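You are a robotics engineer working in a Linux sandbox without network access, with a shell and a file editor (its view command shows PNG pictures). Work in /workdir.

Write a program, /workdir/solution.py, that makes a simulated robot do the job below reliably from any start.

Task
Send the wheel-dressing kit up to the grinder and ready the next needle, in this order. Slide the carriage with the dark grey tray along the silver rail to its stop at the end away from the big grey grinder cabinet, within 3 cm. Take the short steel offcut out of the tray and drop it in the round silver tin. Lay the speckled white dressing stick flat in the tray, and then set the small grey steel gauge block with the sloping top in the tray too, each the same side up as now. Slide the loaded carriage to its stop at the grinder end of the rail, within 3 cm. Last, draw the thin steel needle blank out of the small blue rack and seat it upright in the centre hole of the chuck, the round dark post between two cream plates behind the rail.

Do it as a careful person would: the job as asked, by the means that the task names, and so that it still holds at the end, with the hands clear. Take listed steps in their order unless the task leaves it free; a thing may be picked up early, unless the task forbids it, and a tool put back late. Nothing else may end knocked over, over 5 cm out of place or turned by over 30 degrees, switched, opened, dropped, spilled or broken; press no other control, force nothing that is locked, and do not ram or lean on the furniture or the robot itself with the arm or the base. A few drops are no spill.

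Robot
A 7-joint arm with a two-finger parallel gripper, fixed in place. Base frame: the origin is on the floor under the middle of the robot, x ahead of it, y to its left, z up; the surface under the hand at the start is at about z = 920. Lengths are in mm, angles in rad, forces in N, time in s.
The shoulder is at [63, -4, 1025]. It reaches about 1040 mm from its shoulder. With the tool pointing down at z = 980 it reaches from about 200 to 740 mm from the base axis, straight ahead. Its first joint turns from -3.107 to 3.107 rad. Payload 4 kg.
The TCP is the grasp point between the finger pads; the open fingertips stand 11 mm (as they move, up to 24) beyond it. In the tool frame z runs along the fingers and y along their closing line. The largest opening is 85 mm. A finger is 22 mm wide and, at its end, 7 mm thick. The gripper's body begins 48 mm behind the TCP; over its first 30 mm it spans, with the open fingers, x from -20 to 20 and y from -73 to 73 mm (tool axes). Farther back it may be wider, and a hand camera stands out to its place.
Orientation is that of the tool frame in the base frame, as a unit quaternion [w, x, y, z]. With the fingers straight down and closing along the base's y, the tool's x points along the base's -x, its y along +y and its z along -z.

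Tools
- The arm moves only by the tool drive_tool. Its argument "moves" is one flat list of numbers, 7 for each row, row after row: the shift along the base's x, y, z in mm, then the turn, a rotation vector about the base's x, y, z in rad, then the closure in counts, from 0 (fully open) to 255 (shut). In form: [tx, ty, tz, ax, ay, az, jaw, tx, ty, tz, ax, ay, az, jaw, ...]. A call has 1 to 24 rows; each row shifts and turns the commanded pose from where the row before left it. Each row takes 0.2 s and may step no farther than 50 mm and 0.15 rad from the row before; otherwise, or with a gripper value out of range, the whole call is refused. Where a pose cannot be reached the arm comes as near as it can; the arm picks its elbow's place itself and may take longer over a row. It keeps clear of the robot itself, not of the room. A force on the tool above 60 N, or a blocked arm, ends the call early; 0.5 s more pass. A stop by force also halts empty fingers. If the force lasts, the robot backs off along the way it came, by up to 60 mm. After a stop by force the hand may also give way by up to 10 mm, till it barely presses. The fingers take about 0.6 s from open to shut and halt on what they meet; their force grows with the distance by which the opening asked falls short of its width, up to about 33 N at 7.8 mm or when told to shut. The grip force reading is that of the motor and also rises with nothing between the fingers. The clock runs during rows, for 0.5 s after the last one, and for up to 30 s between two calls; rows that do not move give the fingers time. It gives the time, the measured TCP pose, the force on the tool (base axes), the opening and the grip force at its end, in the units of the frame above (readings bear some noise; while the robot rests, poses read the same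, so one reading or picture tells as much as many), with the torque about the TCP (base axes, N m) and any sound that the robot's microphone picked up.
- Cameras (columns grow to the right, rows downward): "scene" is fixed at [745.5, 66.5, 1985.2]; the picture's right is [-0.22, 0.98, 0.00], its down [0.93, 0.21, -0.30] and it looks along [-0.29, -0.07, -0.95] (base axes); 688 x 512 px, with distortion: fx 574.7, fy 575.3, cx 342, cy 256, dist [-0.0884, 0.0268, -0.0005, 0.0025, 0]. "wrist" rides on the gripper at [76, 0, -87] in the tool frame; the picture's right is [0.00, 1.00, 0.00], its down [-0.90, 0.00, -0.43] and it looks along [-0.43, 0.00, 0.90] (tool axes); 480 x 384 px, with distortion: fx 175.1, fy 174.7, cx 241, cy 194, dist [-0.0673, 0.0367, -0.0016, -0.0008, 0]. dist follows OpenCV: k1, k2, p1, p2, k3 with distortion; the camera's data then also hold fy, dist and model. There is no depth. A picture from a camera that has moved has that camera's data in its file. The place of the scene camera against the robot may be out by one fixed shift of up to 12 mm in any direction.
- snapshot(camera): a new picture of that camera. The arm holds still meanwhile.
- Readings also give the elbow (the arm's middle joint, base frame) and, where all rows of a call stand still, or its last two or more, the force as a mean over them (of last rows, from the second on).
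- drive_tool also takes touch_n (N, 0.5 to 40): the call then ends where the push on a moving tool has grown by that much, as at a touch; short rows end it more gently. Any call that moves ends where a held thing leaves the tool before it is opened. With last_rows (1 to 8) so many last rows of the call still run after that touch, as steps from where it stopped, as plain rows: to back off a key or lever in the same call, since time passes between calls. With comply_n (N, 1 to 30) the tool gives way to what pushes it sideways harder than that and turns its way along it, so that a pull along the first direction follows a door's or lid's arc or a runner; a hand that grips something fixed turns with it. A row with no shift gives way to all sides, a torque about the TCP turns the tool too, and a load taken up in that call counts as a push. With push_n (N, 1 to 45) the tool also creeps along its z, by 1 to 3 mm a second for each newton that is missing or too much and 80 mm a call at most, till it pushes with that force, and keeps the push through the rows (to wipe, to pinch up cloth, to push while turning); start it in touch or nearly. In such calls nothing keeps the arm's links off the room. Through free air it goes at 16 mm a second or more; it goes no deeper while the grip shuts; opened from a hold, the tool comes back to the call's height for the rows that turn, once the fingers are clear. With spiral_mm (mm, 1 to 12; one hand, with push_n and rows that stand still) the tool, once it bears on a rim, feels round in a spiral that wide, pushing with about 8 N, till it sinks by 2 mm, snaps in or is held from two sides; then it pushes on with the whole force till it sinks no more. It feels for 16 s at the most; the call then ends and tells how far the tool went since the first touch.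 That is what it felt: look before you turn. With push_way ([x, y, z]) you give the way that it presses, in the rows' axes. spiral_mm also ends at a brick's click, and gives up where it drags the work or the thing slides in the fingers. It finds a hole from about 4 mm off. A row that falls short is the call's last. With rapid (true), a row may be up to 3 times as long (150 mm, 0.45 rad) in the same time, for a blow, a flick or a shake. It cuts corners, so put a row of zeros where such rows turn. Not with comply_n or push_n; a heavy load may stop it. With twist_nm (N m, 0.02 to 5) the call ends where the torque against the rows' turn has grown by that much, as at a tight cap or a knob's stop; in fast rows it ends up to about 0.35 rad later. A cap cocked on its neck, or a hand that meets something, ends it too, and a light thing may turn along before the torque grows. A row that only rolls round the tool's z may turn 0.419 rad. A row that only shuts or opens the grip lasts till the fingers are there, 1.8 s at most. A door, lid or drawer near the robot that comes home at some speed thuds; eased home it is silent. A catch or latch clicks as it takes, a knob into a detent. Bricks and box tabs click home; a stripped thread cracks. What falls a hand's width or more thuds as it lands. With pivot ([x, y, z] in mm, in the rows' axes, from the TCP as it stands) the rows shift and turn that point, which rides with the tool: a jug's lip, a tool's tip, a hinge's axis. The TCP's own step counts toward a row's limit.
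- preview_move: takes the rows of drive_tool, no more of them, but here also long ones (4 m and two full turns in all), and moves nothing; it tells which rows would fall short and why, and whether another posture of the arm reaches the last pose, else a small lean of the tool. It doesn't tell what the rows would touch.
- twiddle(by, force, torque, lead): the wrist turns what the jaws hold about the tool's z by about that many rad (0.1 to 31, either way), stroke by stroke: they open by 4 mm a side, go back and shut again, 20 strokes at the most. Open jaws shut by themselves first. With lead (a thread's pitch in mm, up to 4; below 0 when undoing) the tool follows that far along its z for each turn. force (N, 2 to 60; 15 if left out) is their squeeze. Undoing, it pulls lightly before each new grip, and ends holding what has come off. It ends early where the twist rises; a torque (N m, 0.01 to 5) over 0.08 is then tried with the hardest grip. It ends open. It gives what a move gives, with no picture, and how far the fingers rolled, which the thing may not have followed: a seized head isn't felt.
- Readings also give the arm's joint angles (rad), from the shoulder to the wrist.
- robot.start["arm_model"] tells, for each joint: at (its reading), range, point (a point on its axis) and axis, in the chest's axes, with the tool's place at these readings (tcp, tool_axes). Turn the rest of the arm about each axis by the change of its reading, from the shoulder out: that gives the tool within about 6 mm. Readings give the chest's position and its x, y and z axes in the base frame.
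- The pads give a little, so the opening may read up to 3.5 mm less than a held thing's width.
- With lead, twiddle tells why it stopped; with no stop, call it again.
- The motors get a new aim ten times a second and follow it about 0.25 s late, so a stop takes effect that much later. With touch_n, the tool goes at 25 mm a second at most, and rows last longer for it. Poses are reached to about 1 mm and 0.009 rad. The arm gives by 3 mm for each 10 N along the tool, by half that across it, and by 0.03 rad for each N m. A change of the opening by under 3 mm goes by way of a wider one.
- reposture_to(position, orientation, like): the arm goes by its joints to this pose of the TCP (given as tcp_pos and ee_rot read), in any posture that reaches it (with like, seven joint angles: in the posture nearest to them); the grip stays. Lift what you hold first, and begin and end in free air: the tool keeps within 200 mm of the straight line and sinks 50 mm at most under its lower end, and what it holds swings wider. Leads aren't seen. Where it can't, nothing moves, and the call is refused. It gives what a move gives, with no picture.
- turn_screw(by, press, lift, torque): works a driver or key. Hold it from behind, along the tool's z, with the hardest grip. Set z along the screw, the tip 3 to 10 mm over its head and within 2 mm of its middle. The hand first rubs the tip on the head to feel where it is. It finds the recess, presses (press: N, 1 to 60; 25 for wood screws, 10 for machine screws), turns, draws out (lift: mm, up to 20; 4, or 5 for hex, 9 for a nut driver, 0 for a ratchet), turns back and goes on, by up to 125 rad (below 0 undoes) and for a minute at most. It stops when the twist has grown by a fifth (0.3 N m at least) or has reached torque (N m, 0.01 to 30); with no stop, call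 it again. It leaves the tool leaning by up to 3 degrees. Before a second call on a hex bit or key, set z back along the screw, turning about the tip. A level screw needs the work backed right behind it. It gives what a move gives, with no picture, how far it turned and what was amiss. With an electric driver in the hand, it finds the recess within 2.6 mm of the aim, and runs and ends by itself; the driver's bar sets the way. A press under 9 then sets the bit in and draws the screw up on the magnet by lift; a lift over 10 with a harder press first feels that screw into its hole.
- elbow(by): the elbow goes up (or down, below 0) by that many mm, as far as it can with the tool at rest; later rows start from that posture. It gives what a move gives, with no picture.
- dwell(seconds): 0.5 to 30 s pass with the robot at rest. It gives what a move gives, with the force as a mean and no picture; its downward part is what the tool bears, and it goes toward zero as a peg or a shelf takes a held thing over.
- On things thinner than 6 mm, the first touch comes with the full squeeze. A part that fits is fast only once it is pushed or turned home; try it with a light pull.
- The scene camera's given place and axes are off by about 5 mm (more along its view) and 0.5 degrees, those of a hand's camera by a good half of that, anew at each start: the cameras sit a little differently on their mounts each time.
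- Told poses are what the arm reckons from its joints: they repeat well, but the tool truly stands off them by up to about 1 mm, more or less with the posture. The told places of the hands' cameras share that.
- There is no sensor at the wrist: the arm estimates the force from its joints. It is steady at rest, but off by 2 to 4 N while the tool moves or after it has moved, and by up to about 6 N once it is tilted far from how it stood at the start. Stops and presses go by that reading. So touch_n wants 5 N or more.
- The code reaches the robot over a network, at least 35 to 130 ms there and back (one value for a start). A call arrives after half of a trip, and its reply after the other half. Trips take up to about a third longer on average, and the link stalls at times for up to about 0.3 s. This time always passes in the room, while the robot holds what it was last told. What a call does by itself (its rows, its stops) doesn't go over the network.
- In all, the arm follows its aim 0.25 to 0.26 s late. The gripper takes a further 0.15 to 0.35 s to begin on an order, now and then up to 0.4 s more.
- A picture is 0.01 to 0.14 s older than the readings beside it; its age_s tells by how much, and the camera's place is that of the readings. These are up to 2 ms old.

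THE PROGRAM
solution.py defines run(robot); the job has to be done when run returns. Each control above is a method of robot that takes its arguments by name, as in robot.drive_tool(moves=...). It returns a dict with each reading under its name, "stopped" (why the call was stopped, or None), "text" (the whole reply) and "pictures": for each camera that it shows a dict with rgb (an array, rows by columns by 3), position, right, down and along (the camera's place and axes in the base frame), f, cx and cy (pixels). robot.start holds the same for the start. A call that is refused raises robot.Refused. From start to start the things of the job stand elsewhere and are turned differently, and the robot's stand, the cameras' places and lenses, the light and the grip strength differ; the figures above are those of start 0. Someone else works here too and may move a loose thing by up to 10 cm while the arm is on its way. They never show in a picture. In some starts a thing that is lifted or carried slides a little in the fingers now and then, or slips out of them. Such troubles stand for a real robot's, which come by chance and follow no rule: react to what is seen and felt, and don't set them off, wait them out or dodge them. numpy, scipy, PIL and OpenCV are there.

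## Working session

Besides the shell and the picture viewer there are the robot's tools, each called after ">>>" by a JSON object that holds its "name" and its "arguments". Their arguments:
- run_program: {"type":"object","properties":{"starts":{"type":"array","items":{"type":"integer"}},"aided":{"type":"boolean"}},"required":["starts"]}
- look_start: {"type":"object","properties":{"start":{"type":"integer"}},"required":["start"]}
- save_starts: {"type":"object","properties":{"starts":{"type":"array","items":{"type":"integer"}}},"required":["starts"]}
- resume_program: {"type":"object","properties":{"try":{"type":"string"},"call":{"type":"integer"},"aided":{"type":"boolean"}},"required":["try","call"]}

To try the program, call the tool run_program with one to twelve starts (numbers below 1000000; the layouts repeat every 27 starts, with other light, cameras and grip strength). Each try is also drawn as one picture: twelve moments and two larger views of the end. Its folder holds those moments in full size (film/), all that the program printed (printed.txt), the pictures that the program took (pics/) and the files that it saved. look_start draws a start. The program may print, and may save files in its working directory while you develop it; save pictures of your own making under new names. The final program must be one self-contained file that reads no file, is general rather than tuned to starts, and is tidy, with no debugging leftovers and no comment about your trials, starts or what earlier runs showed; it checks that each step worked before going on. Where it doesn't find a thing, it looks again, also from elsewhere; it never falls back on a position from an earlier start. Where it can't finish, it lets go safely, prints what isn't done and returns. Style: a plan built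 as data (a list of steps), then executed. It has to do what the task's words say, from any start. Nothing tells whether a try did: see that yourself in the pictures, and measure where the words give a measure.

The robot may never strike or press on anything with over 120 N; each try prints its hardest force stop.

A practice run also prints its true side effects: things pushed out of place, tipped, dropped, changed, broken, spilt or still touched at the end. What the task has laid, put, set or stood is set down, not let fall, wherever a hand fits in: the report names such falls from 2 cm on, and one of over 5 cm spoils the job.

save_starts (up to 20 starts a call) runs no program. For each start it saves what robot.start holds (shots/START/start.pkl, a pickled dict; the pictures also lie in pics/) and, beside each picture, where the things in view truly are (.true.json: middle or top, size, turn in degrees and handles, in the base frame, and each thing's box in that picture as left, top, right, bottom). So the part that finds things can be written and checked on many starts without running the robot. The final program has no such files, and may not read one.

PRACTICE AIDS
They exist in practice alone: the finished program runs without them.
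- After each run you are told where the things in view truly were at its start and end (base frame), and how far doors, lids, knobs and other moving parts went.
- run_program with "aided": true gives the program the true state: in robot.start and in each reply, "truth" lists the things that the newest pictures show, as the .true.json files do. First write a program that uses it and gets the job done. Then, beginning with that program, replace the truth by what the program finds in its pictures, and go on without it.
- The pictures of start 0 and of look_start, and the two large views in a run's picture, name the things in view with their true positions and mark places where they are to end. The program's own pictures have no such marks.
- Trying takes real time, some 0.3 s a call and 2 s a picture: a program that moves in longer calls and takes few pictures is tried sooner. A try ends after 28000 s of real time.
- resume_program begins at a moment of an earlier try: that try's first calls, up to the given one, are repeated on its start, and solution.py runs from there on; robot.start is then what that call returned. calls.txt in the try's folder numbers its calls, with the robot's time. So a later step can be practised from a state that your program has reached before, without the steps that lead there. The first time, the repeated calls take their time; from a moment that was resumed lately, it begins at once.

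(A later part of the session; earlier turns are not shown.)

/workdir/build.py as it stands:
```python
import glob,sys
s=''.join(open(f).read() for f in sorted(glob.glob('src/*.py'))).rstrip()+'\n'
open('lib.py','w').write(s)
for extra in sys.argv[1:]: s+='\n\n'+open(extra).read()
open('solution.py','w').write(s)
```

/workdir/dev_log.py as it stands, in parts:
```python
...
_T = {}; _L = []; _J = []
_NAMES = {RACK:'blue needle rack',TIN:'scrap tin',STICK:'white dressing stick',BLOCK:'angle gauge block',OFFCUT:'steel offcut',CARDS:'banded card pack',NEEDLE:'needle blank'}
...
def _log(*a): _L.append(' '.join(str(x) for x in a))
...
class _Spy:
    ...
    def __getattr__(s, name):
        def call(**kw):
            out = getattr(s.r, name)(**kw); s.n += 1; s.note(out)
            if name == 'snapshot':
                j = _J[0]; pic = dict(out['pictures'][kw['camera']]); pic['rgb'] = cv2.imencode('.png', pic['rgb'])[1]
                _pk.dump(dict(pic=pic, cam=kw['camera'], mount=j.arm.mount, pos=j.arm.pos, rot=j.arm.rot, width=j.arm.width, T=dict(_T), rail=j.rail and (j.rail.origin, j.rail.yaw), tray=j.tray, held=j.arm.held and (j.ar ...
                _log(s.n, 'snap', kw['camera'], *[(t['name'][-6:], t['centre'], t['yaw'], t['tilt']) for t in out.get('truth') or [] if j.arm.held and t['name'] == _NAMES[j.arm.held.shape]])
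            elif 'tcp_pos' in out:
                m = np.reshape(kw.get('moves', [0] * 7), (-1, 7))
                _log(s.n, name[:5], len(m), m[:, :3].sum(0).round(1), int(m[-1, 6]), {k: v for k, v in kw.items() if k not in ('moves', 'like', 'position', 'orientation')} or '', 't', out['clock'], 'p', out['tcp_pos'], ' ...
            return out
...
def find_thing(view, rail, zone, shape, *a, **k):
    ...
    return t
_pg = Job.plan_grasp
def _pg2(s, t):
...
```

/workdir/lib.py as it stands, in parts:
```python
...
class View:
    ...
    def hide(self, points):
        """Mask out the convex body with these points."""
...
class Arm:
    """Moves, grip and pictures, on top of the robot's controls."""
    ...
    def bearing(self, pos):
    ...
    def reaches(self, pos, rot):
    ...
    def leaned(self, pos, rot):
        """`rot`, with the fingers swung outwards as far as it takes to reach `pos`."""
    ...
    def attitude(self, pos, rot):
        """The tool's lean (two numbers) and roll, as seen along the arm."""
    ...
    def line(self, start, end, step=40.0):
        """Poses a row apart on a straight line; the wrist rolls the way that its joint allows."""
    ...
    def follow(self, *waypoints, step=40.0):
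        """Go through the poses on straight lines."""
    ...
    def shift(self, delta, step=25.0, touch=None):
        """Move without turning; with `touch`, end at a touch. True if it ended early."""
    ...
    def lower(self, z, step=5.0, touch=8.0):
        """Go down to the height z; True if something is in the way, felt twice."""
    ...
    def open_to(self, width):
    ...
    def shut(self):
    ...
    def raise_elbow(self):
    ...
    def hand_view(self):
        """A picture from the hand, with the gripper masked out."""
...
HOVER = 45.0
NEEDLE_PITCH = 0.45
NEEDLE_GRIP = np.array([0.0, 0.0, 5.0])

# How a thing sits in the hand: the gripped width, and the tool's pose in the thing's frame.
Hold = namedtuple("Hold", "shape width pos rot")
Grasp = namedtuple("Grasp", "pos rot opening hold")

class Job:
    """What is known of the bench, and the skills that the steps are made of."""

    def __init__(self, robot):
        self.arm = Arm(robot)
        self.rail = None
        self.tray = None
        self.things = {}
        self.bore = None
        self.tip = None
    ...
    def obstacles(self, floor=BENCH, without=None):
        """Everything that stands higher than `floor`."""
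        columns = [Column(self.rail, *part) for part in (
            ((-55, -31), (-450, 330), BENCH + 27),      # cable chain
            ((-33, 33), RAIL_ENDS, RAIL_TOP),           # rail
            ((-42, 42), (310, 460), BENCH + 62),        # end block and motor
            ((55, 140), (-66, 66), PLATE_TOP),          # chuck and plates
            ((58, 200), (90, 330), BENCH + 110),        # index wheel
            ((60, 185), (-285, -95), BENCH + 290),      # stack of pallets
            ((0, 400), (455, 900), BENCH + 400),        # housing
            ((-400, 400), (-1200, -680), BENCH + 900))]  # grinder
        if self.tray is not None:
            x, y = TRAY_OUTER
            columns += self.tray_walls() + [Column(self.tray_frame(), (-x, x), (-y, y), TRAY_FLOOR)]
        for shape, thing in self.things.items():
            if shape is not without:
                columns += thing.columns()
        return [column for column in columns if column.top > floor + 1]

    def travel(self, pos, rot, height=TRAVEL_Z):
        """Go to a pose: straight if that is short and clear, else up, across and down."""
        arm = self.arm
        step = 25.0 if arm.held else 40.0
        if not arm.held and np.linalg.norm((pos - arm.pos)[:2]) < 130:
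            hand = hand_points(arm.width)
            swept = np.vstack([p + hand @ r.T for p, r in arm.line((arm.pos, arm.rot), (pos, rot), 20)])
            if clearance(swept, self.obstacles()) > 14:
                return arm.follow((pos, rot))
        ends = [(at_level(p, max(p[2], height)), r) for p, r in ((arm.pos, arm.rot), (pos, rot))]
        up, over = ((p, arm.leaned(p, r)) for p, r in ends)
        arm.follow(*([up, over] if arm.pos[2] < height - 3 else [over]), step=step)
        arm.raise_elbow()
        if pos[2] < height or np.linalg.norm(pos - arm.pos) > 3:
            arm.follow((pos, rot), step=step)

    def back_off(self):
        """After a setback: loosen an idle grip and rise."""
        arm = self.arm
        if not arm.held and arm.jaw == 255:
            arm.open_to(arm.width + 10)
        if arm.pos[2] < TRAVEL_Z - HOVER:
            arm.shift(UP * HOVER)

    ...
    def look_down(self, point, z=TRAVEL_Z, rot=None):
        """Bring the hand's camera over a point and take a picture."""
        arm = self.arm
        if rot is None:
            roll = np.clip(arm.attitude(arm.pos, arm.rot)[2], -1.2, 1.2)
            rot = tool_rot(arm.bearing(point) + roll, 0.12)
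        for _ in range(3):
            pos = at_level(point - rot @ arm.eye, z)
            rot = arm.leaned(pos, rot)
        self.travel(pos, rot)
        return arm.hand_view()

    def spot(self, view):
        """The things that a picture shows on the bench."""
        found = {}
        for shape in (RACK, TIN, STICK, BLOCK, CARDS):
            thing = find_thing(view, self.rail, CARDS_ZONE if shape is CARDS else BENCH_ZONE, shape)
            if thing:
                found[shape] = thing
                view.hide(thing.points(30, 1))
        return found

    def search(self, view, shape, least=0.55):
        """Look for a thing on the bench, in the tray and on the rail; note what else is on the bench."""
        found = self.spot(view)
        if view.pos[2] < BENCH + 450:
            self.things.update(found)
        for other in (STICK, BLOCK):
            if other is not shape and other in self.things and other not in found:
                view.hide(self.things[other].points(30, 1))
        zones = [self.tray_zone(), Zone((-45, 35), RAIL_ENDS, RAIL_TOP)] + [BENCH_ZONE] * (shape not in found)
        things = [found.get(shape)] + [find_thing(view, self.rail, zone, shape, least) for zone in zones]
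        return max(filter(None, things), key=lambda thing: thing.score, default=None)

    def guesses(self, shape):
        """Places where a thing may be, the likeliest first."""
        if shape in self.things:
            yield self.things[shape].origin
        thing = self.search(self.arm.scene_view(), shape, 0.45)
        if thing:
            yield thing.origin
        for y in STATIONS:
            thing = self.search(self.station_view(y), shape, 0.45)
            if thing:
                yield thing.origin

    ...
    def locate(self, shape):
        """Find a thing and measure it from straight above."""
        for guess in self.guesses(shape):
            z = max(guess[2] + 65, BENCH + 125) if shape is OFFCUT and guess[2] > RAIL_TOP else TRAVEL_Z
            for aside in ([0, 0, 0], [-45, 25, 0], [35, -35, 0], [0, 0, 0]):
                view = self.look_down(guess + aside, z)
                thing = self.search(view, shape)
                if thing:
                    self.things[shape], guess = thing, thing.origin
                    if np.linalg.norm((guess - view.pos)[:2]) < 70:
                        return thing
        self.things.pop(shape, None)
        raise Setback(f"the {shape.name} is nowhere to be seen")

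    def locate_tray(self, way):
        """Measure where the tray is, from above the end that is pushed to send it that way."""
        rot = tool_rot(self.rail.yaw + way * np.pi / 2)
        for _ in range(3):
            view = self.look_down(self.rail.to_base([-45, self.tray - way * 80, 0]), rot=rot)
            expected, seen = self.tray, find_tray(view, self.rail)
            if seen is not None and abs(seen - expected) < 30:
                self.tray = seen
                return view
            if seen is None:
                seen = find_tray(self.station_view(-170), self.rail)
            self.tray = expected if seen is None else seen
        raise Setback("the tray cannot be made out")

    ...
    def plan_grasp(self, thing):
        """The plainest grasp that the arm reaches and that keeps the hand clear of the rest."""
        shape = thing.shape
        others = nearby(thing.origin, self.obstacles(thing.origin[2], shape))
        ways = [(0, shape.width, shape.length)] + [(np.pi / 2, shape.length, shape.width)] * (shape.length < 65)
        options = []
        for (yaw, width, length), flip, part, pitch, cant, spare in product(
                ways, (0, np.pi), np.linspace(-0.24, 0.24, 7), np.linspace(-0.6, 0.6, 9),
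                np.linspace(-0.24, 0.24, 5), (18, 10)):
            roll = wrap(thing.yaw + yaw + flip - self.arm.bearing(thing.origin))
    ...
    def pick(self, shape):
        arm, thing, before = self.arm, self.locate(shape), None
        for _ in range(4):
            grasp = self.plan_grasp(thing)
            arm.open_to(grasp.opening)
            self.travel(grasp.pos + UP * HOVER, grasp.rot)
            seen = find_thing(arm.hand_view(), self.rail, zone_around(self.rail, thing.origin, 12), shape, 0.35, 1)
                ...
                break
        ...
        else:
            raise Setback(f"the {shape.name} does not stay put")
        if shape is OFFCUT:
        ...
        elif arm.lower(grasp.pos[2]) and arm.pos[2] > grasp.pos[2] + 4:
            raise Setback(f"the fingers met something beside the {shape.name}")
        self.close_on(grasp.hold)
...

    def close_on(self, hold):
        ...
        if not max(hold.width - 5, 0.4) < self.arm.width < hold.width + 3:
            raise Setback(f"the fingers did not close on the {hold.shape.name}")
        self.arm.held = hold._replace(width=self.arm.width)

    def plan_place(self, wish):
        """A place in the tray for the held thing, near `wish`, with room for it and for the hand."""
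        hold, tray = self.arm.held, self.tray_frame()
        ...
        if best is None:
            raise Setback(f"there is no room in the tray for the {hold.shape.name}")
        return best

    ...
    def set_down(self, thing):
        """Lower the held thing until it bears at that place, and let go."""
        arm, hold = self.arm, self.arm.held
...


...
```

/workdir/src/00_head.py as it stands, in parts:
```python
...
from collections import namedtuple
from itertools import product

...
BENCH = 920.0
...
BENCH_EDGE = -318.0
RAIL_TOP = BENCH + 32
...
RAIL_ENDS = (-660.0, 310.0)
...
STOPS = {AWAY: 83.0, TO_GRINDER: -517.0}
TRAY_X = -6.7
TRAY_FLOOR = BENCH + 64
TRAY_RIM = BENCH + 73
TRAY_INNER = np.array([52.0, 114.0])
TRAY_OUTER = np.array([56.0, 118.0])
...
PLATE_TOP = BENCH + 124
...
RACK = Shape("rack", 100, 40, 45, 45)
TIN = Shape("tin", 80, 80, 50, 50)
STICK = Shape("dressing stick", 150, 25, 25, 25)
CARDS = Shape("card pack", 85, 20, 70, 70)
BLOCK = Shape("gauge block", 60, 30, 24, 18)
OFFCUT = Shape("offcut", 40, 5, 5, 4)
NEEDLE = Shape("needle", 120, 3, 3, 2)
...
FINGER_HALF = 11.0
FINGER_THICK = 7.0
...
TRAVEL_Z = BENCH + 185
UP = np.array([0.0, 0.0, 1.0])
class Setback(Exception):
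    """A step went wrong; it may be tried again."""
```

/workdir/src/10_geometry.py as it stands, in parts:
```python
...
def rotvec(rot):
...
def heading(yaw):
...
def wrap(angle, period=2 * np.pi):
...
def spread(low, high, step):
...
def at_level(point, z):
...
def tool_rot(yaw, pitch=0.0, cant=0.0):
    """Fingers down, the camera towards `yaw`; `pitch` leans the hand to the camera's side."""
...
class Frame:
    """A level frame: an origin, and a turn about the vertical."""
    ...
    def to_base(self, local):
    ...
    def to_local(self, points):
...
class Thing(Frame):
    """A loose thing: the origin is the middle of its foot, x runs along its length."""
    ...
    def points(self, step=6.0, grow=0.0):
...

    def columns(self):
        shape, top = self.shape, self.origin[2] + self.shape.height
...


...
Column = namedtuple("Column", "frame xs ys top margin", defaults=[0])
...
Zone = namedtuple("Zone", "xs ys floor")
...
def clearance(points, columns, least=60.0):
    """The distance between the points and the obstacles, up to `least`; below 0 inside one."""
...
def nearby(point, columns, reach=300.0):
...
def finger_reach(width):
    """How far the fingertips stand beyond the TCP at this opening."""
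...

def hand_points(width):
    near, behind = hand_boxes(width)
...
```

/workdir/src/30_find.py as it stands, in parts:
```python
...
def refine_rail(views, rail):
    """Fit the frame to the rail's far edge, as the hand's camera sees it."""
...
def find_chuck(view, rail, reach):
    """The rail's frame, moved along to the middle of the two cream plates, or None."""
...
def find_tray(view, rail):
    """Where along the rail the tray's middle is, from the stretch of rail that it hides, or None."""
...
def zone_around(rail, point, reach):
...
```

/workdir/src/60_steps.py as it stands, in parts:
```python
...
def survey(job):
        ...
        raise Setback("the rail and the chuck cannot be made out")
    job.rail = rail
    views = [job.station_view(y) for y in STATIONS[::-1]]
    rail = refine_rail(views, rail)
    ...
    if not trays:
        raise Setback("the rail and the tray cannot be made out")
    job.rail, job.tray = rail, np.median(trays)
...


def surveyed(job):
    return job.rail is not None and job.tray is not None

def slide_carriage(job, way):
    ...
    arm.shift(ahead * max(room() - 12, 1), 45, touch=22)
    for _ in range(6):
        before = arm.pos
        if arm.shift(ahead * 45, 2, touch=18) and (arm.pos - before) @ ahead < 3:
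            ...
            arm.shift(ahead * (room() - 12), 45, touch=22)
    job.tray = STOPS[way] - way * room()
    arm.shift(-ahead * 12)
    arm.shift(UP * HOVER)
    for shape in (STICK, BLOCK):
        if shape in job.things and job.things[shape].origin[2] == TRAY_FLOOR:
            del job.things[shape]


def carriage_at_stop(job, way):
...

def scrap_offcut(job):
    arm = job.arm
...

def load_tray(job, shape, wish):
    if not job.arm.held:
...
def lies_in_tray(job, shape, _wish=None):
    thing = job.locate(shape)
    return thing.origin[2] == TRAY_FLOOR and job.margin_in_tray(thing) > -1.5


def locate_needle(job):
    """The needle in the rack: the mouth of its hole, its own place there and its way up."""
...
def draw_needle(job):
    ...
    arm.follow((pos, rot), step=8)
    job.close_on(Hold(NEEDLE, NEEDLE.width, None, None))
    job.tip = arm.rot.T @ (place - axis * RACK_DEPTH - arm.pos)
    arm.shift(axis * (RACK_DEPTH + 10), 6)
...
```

```bash
cd /workdir && cat > src/50_job.py <<'E'
# ---------------------------------------------------------------- looking, moving and gripping

BENCH_ZONE = Zone((BENCH_EDGE - 7, -55), (-640, 520), BENCH)
RAIL_ZONE = Zone((-45, 35), RAIL_ENDS, RAIL_TOP)
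CARDS_ZONE = Zone((-290, -90), (370, 580), BENCH)
STATIONS = (380, 90, -270)
HOVER = 45.0
RODS = (OFFCUT, NEEDLE)

# A thing in the hand: the gripped width, the tool's pose in the thing's frame, and where it was taken.
Hold = namedtuple("Hold", "shape width pos rot source")
Grasp = namedtuple("Grasp", "pos rot opening hold")


class Job:
    """What is known of the bench, and the skills that the steps are made of."""

    def __init__(self, robot):
        self.arm = Arm(robot)
        self.rail = None
        self.scene_rail = None
        self.tray = None
        self.things = {}
        self.taken = set()
        self.bore = None
        self.tip = None
        self.grip = None

    # -- obstacles and travel

    def tray_frame(self):
        return Frame(self.rail.to_base([TRAY_X, self.tray, TRAY_FLOOR]), self.rail.yaw)

    def tray_zone(self):
        x, y = TRAY_INNER
        return Zone((TRAY_X - x, TRAY_X + x), (self.tray - y, self.tray + y), TRAY_FLOOR)

    def tray_walls(self):
        (x, y), (far_x, far_y), frame = TRAY_INNER, TRAY_OUTER, self.tray_frame()
        return [Column(frame, xs, ys, TRAY_RIM) for side in (-1, 1) for xs, ys in
                (((side * x, side * far_x), (-far_y, far_y)), ((-far_x, far_x), (side * y, side * far_y)))]

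    def move_tray(self, place):
        """Note the tray's new place; its load rides along."""
        for thing in self.things.values():
            if thing.origin[2] > TRAY_FLOOR - 1:
                thing.origin = thing.origin + self.rail.axes[:, 1] * (place - self.tray)
        self.tray = place

    def obstacles(self, floor=BENCH, without=None):
        """Everything that stands higher than `floor`."""
        columns = [Column(self.rail, *part) for part in (
            ((-55, -31), (-450, 330), BENCH + 27),      # cable chain
            ((-33, 33), RAIL_ENDS, RAIL_TOP),           # rail
            ((-42, 42), (310, 460), BENCH + 62),        # end block and motor
            ((55, 140), (-66, 66), PLATE_TOP),          # chuck and plates
            ((58, 200), (90, 330), BENCH + 110),        # index wheel
            ((60, 185), (-285, -95), BENCH + 290),      # stack of pallets
            ((0, 400), (455, 900), BENCH + 400),        # housing
            ((-400, 400), (-1200, -680), BENCH + 900))]  # grinder
        if self.tray is not None:
            x, y = TRAY_OUTER
            columns += self.tray_walls() + [Column(self.tray_frame(), (-x, x), (-y, y), TRAY_FLOOR)]
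        for shape, thing in self.things.items():
            if shape is not without:
                columns += thing.columns()
        return [column for column in columns if column.top > floor + 1]

    def clear_way(self, poses, margin):
        """Whether the arm reaches through the poses with the hand and its load clear of everything."""
        arm, hold, columns = self.arm, self.arm.held, self.obstacles()
        body = hand_points(arm.width)
        if hold:
            body = np.vstack([body, (Thing(hold.shape, np.zeros(3), 0).points() - hold.pos) @ hold.rot])
        return all(arm.reaches(pos, rot) and clearance(pos + body @ rot.T, columns, margin) >= margin
                   for start, end in zip(poses, poses[1:]) for pos, rot in arm.line(start, end, 18))

    def travel(self, pos, rot, height=TRAVEL_Z):
        """Go to a pose: straight if that is short and clear, else up, across and down."""
        arm = self.arm
        step = 25.0 if arm.held else 40.0
        if np.linalg.norm((pos - arm.pos)[:2]) < 130 and self.clear_way([(arm.pos, arm.rot), (pos, rot)], 14):
            return arm.follow((pos, rot), step=step)
        ends = [(at_level(p, max(p[2], height)), r) for p, r in ((arm.pos, arm.rot), (pos, rot))]
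        up, over = ((p, arm.leaned(p, r)) for p, r in ends)
        arm.follow(*([up, over] if arm.pos[2] < height - 3 else [over]), step=step)
        arm.raise_elbow()
        if pos[2] < height or np.linalg.norm(pos - arm.pos) > 3:
            arm.follow((pos, rot), step=step)

    def carry(self, pos, rot):
        """Bring the held thing over a place, as low as the way allows and squarely across the tray's side."""
        arm, rail = self.arm, self.rail
        ends = [(arm.pos, arm.rot), (pos, rot)]
        outer, inner = sorted(ends, key=lambda pose: rail.to_local(pose[0])[0])
        ways = [ends]
        if rail.to_local(outer[0])[0] < -60 < rail.to_local(inner[0])[0]:
            gates = [rail.to_base([-105, rail.to_local(inner[0])[1] + y, 0]) for y in (0, 60, -60, 120)]
            ways = [[ends[0], (gate, inner[1]), ends[1]] for gate in gates] + ways
        for z in spread(TRAY_RIM + 19 + arm.held.pos[2], TRAVEL_Z, 12):
            for way in ways:
                poses = [(at_level(p, z), r) for p, r in way]
                if RACK in self.things and self.clear_way(poses, 16):
                    return arm.follow(*poses, step=25)
        self.travel(at_level(pos, TRAY_RIM + 19 + arm.held.pos[2]), rot)

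    def back_off(self):
        """After a setback: loosen an idle grip and rise."""
        arm = self.arm
        if not arm.held and arm.jaw == 255:
            arm.open_to(arm.width + 10)
        if arm.pos[2] < TRAVEL_Z - HOVER:
            arm.shift(UP * HOVER)

    # -- looking

    def scene_view(self):
        """The fixed camera's picture, its place corrected by what the hand's camera saw of the rail."""
        view = self.arm.scene_view()
        view.pos = self.rail.to_base(self.scene_rail.to_local(view.pos))
        view.axes = self.rail.axes @ self.scene_rail.axes.T @ view.axes
        return view

    def look_down(self, point, z=TRAVEL_Z, rot=None):
        """Bring the hand's camera over a point and take a picture."""
        arm = self.arm
        if rot is None:
            roll = np.clip(arm.attitude(arm.pos, arm.rot)[2], -1.2, 1.2)
            rot = tool_rot(arm.bearing(point) + roll, 0.12)
        for _ in range(3):
            pos = at_level(point - rot @ arm.eye, z)
            rot = arm.leaned(pos, rot)
        if z < TRAVEL_Z and clearance(pos + hand_points(arm.width) @ rot.T, self.obstacles()) < 16:
            return self.look_down(point, z + 15, rot)
        self.travel(pos, rot)
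        return arm.hand_view()

    def station_view(self, y):
        return self.look_down(self.rail.to_base([-130, y, 0]), BENCH + 245, tool_rot(self.rail.yaw + np.pi / 2, 0.2))

    def find(self, view, zone, shape, doubt=0.0, blind=0):
        if shape in RODS:
            return find_rod(view, self.rail, zone, shape, self.obstacles(zone.floor, shape), 0.38 - doubt / 2)
        return find_thing(view, self.rail, zone, shape, 0.55 - doubt, blind)

    def still_there(self, view, thing, blind=1):
        seen = self.find(view, zone_around(self.rail, thing.origin, 12), thing.shape, 0.2, blind)
        return seen is not None and thing.agrees(seen)

    def spot(self, view):
        """The things that a picture shows on the bench."""
        found = {}
        for shape in (RACK, TIN, STICK, BLOCK, CARDS):
            if shape not in self.taken:
                thing = self.find(view, CARDS_ZONE if shape is CARDS else BENCH_ZONE, shape)
                if thing:
                    found[shape] = thing
                    view.hide(thing.points(30, 1))
        return found

    def search(self, view, shape, doubt=0.0):
        """Look for a thing on the bench, in the tray and on the rail; note what else is on the bench."""
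        found = self.spot(view)
        if view.pos[2] < BENCH + 450:
            self.things.update(found)
        if shape in found:
            return found[shape]
        for other in self.things.values():
            if other.shape is not shape and other.shape in self.taken:
                view.hide(other.points(30, 1))
        zones = [self.tray_zone() if shape is OFFCUT else BENCH_ZONE]
        if shape in self.taken:
            zones = [self.tray_zone(), BENCH_ZONE, RAIL_ZONE]
        things = [self.find(view, zone, shape, doubt) for zone in zones]
        return max(filter(None, things), key=lambda thing: thing.score, default=None)

    def guesses(self, shape):
        """Places where a thing may be, the likeliest first."""
        if shape in self.things:
            yield self.things[shape].origin
        if shape not in RODS:
            thing = self.search(self.scene_view(), shape, 0.1)
            if thing:
                yield thing.origin
        here = self.rail.to_local(self.arm.pos)[1]
        for y in sorted(range(-420, 421, 140), key=lambda y: abs(y - here - 60)):
            view = self.look_down(self.rail.to_base([-130, y, 0]), rot=tool_rot(self.rail.yaw + np.pi / 2, 0.2))
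            thing = self.search(view, shape, 0.1)
            if thing:
                yield thing.origin

    def locate(self, shape):
        """Find a thing and measure it from straight above."""
        for guess in self.guesses(shape):
            for aside in ([0, 0, 0], [-45, 25, 0], [35, -35, 0], [0, 0, 0]):
                view = self.look_down(guess + aside, BENCH + 130 if shape is OFFCUT else TRAVEL_Z)
                thing = self.search(view, shape)
                if thing:
                    self.things[shape], guess = thing, thing.origin
                    if np.linalg.norm((guess - view.pos)[:2]) < 70:
                        return thing
        self.things.pop(shape, None)
        raise Setback(f"the {shape.name} is nowhere to be seen")

    def locate_tray(self, way):
        """Measure where the tray is, from above the end that is pushed to send it that way."""
        rot = tool_rot(self.rail.yaw + way * np.pi / 2)
        for x in (-45, -15, -75):
            view = self.look_down(self.rail.to_base([x, self.tray - way * 80, 0]), rot=rot)
            expected, seen = self.tray, find_tray(view, self.rail)
            if seen is not None and abs(seen - expected) < 30:
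                return self.move_tray(seen)
            if seen is None:
                seen = find_tray(self.scene_view(), self.rail)
            if seen is not None:
                self.move_tray(seen)
        raise Setback("the tray cannot be made out")

    # -- gripping and setting down

    def grasp_options(self, thing):
        """Ways to take a thing, as (cost, yaw, gripped width, offset, pitch, cant, opening)."""
        shape = thing.shape
        ways = [(0, shape.width, shape.length)] + [(np.pi / 2, shape.length, shape.width)] * (shape.length < 65)
        parts, pitches, cants = np.linspace(-0.24, 0.24, 7), np.linspace(-0.6, 0.6, 9), np.linspace(-0.24, 0.24, 5)
        if shape is NEEDLE:
            parts, pitches = np.linspace(-0.35, -0.15, 5), np.linspace(-0.65, -0.35, 3)
        for (yaw, width, length), flip, part, pitch, cant, spare in product(
                ways, (0, np.pi), parts, pitches, [0] if shape in RODS else cants, (18, 10)):
            roll = wrap(thing.yaw + yaw + flip - self.arm.bearing(thing.origin))
            cost = (3 * yaw + 12 * abs(part - parts.mean()) + 5 * abs(pitch - pitches.mean()) + 30 * abs(cant)
                    + (18 - spare) / 5 + 0.2 * abs(roll))
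            yield cost, yaw + flip, width, part * length, pitch, cant, width + spare

    def plan_grasp(self, thing):
        """The plainest grasp that the arm reaches and that keeps the hand clear of the rest."""
        others = nearby(thing.origin, self.obstacles(thing.origin[2], thing.shape))
        best, lowest = None, np.inf
        for cost, yaw, width, offset, pitch, cant, opening in sorted(self.grasp_options(thing)):
            if cost >= lowest:
                break
            rot, tip = tool_rot(yaw, pitch, cant), finger_reach(width)
            rise = 2.5 + FINGER_HALF * abs(np.sin(pitch)) + (opening / 2 + FINGER_THICK) * abs(np.sin(cant))
            pad = heading(yaw) * offset + UP * (rise - 7 * rot[2, 2])
            pos, rot = thing.to_base(pad - (tip - 7) * rot[:, 2]), thing.axes @ rot
            if not (self.arm.reaches(pos, rot) and self.arm.reaches(pos + UP * HOVER, rot)):
                continue
            hand = pos + hand_points(opening) @ rot.T
            gap = clearance(hand, others, 14)
            cost += (14 - gap) ** 2 / 8
            if gap > 1 and cost < lowest and clearance(hand, thing.columns(), 2) > 1:
                level = tool_rot(yaw, pitch)
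                hold = Hold(thing.shape, width, pad - (tip - 7) * level[:, 2], level, thing)
                best, lowest = Grasp(pos, rot, opening, hold), cost
        if best is None:
            raise Setback(f"the hand does not fit around the {thing.shape.name}")
        return best

    def pick(self, shape):
        """Find a thing, look once more from just above it, and take it."""
        arm, thing, before = self.arm, self.locate(shape), None
        for _ in range(4):
            grasp = self.plan_grasp(thing)
            arm.open_to(grasp.opening)
            self.travel(grasp.pos + UP * HOVER, grasp.rot)
            if self.still_there(arm.hand_view(), thing) or (before and thing.agrees(before)):
                break
            before, thing = thing, self.locate(shape)
        else:
            raise Setback(f"the {shape.name} does not stay put")
        if shape in RODS:
            growth = (finger_reach(grasp.hold.width) - finger_reach(grasp.opening)) * -grasp.rot[2, 2]
            contact = grasp.pos[2] - 2.5 - growth
            arm.lower(contact + 8) or arm.lower(contact - 8, 1.0, 6)
            if abs(arm.pos[2] - contact) > 3.5:
                raise Setback(f"the fingers did not come down beside the {shape.name}")
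            arm.shift(UP * (max(growth, 0) + (0.6 if shape is OFFCUT else 0)))
        elif arm.lower(grasp.pos[2]) and arm.pos[2] > grasp.pos[2] + 4:
            raise Setback(f"the fingers met something beside the {shape.name}")
        self.close_on(grasp.hold)
        arm.shift(UP * 20, 10)

    def close_on(self, hold):
        self.arm.shut()
        if not max(hold.width - 5, 0.4) < self.arm.width < hold.width + 3:
            raise Setback(f"the fingers did not close on the {hold.shape.name}")
        self.arm.held = hold._replace(width=self.arm.width)
        self.things.pop(hold.shape, None)
        self.taken.add(hold.shape)

    def plan_place(self, wish):
        """A place in the tray for the held thing, near `wish`, with room for it and for the hand."""
        hold, tray = self.arm.held, self.tray_frame()
        others = nearby(tray.origin, self.obstacles(TRAY_FLOOR))
        hand = hand_points(hold.width + 11)
        spots = product(np.arange(-24, 25, 6), np.arange(-90, 91, 10), np.arange(4) * np.pi / 2)
        best, lowest = None, np.inf
        for cost, x, y, yaw in sorted((np.hypot(x - wish[0], y - wish[1]) / 20, x, y, yaw) for x, y, yaw in spots):
            if cost >= lowest:
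                break
            thing = Thing(hold.shape, tray.to_base([x, y, 0]), tray.yaw + yaw)
            pos, rot = thing.to_base(hold.pos), thing.axes @ hold.rot
            room = min(self.margin_in_tray(thing), clearance(thing.points(), others, 18))
            cost += (18 - room) ** 2 / 20 + 0.1 * np.linalg.norm(
                self.arm.attitude(pos, rot) - self.arm.attitude(self.arm.pos, self.arm.rot))
            if room < 3 or cost >= lowest or not all(self.arm.reaches(pos + UP * z, rot) for z in (0, HOVER)):
                continue
            gap = clearance(pos + hand @ rot.T, others, 12)
            cost += (12 - gap) ** 2 / 8
            if gap > 1 and cost < lowest:
                best, lowest = thing, cost
        if best is None:
            raise Setback(f"there is no room in the tray for the {hold.shape.name}")
        return best

    def margin_in_tray(self, thing):
        return (TRAY_INNER - abs(self.tray_frame().to_local(thing.points())[:, :2])).min()

    def set_down(self, thing):
        """Lower the held thing until it bears at that place, and let go."""
        arm, hold = self.arm, self.arm.held
        pos, rot = thing.to_base(hold.pos), thing.axes @ hold.rot
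        self.carry(pos, rot)
        arm.lower(pos[2] + 10) or arm.lower(pos[2] - 6, 1.5, 7)
        self.things[thing.shape] = thing
        arm.open_to(arm.width + 11)
        arm.shift(UP * HOVER, 15)


E
python3 - <<'E'
p='src/10_geometry.py'; s=open(p).read()
s=s.replace('''    def columns(self):''','''    def agrees(self, other):
        """Whether another sighting shows the thing at the same place."""
        along, across, _ = abs(self.to_local(other.origin))
        return along < 9 and across < 6 and abs(wrap(other.yaw - self.yaw, np.pi)) < 0.12

    def columns(self):''')
s=s.replace("def hand_points(width):","@lru_cache(maxsize=None)\ndef hand_points(width):")
open(p,'w').write(s)
p='src/00_head.py'; s=open(p).read()
s=s.replace("from itertools","from functools import lru_cache\nfrom itertools")
open(p,'w').write(s)

p='src/60_steps.py'; s=open(p).read()
i=s.index("    job.rail = rail\n"); j=s.index("def surveyed(")
s=s[:i]+'''    job.rail = job.scene_rail = rail
    views = [job.station_view(y) for y in STATIONS]
    rail = refine_rail(views, rail)
    rail = rail and (find_chuck(views[1], rail, 45) or rail)
    trays = [find_tray(view, rail) for view in views[1:]] + [find_tray(overview, job.scene_rail)] if rail else []
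    trays = [tray for tray in trays if tray is not None]
    if not trays:
        raise Setback("the rail and the tray cannot be made out")
    job.rail, job.tray = rail, np.median(trays)
    sightings = sorted((thing for view in views for thing in job.spot(view).values()), key=lambda thing: thing.score)
    job.things = {**job.spot(job.scene_view()), **{thing.shape: thing for thing in sightings}}


'''+s[j:]
s=s.replace("    job.tray = STOPS[way] - way * room()\n","    job.move_tray(STOPS[way] - way * room())\n")
s=s.replace('''    for shape in (STICK, BLOCK):
        if shape in job.things and job.things[shape].origin[2] == TRAY_FLOOR:
            del job.things[shape]
''','')
i=s.index("def scrap_offcut("); j=s.index("def load_tray(")
s=s[:i]+'''def kit_at_stop(job, way):
    if not carriage_at_stop(job, way):
        return False
    unseen = [job.things[STICK], job.things[BLOCK]]
    for x, y in ((-30, 60), (10, 20), (-70, 20), (-20, -20)):
        view = job.look_down(job.tray_frame().to_base([x, y, 0]), rot=tool_rot(job.rail.yaw + 0.9, 0.2))
        unseen = [thing for thing in unseen if not job.still_there(view, thing)]
        if not unseen:
            return True
    return False


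def scrap_offcut(job):
    arm = job.arm
    tin = job.locate(TIN)
    if not arm.held:
        if OFFCUT in job.taken and offcut_in_tin(job):
            return
        job.things.setdefault(OFFCUT, Thing(OFFCUT, job.tray_frame().origin, 0))
        job.pick(OFFCUT)
    for _ in range(4):
        pos = tin.origin + UP * (finger_reach(0) + 14)
        rots = [tool_rot(arm.bearing(pos) + roll) for roll in np.linspace(-2.6, 2.6, 21)]
        hand, others = hand_points(18), job.obstacles(without=TIN)
        rot = max(rots, key=lambda r: clearance(pos + hand @ r.T, others, 25) - np.linalg.norm(rotvec(r @ arm.rot.T)))
        job.carry(pos, rot)
        if job.still_there(arm.hand_view(), tin, 2):
            break
        tin = job.locate(TIN)
    else:
        raise Setback("the tin does not stay put")
    if arm.lower(pos[2], touch=6) and arm.pos[2] > pos[2] + 22:
        raise Setback("the hand met the tin")
    arm.open_to(arm.width + 11)
    arm.shift(UP * 65, 20)


def offcut_in_tin(job):
    floor = job.things[TIN].origin + UP * 4.5
    for aside in ([0, 0, 0], [-40, 0, 0], [20, 35, 0], [20, -35, 0]):
        view = job.look_down(floor + aside, BENCH + 165)
        rod = find_rod(view, job.rail, zone_around(job.rail, floor, 34), OFFCUT, [], 0.38)
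        if rod and np.linalg.norm(rod.origin - floor) < 34:
            return True
    return False


'''+s[j:]
s=s.replace("thing.origin[2] == TRAY_FLOOR and","thing.origin[2] > TRAY_FLOOR - 1 and")
s=s.replace('''    job.close_on(Hold(NEEDLE, NEEDLE.width, None, None))
''','''    job.close_on(Hold(NEEDLE, NEEDLE.width, np.zeros(3), tool_rot(0, NEEDLE_PITCH - np.pi / 2), None))
''')
s=s.replace("def locate_needle(job):","NEEDLE_PITCH = 0.45\nNEEDLE_GRIP = np.array([0.0, 0.0, 5.0])\n\n\ndef locate_needle(job):").replace("range(6):\n        if peck","range(8):\n        if peck")
open(p,'w').write(s)
p='dev_log.py'; s=open(p).read()
s=s.replace("*j.arm.held[1:]","*j.arm.held[1:4]")
s=s.replace("_pg = Job.plan_grasp",'''_find_rod = find_rod
def find_rod(view, rail, zone, shape, *a, **k):
    t = _find_rod(view, rail, zone, shape, *a, **k)
    tr = _T.get(_NAMES.get(shape))
    if t or zone.xs[1] - zone.xs[0] < 70: _log('    saw', shape.name, *([t.origin.round(1), round(np.degrees(t.yaw) % 180), round(float(t.score), 2), 'err', (t.origin - tr['centre'])[:2].round(1) if tr else ''] if t else ['NOTHING']))
    return t
_cy = Job.carry
def _cy2(s, *a):
    _cy(s, *a)
    if _T and s.arm.held.shape is not OFFCUT: s.arm.hand_view()
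Job.carry = _cy2
_pg = Job.plan_grasp''')
open(p,'w').write(s)
E
python3 build.py dev_log.py && python3 -c "import solution"
```

```text
(no output)
```

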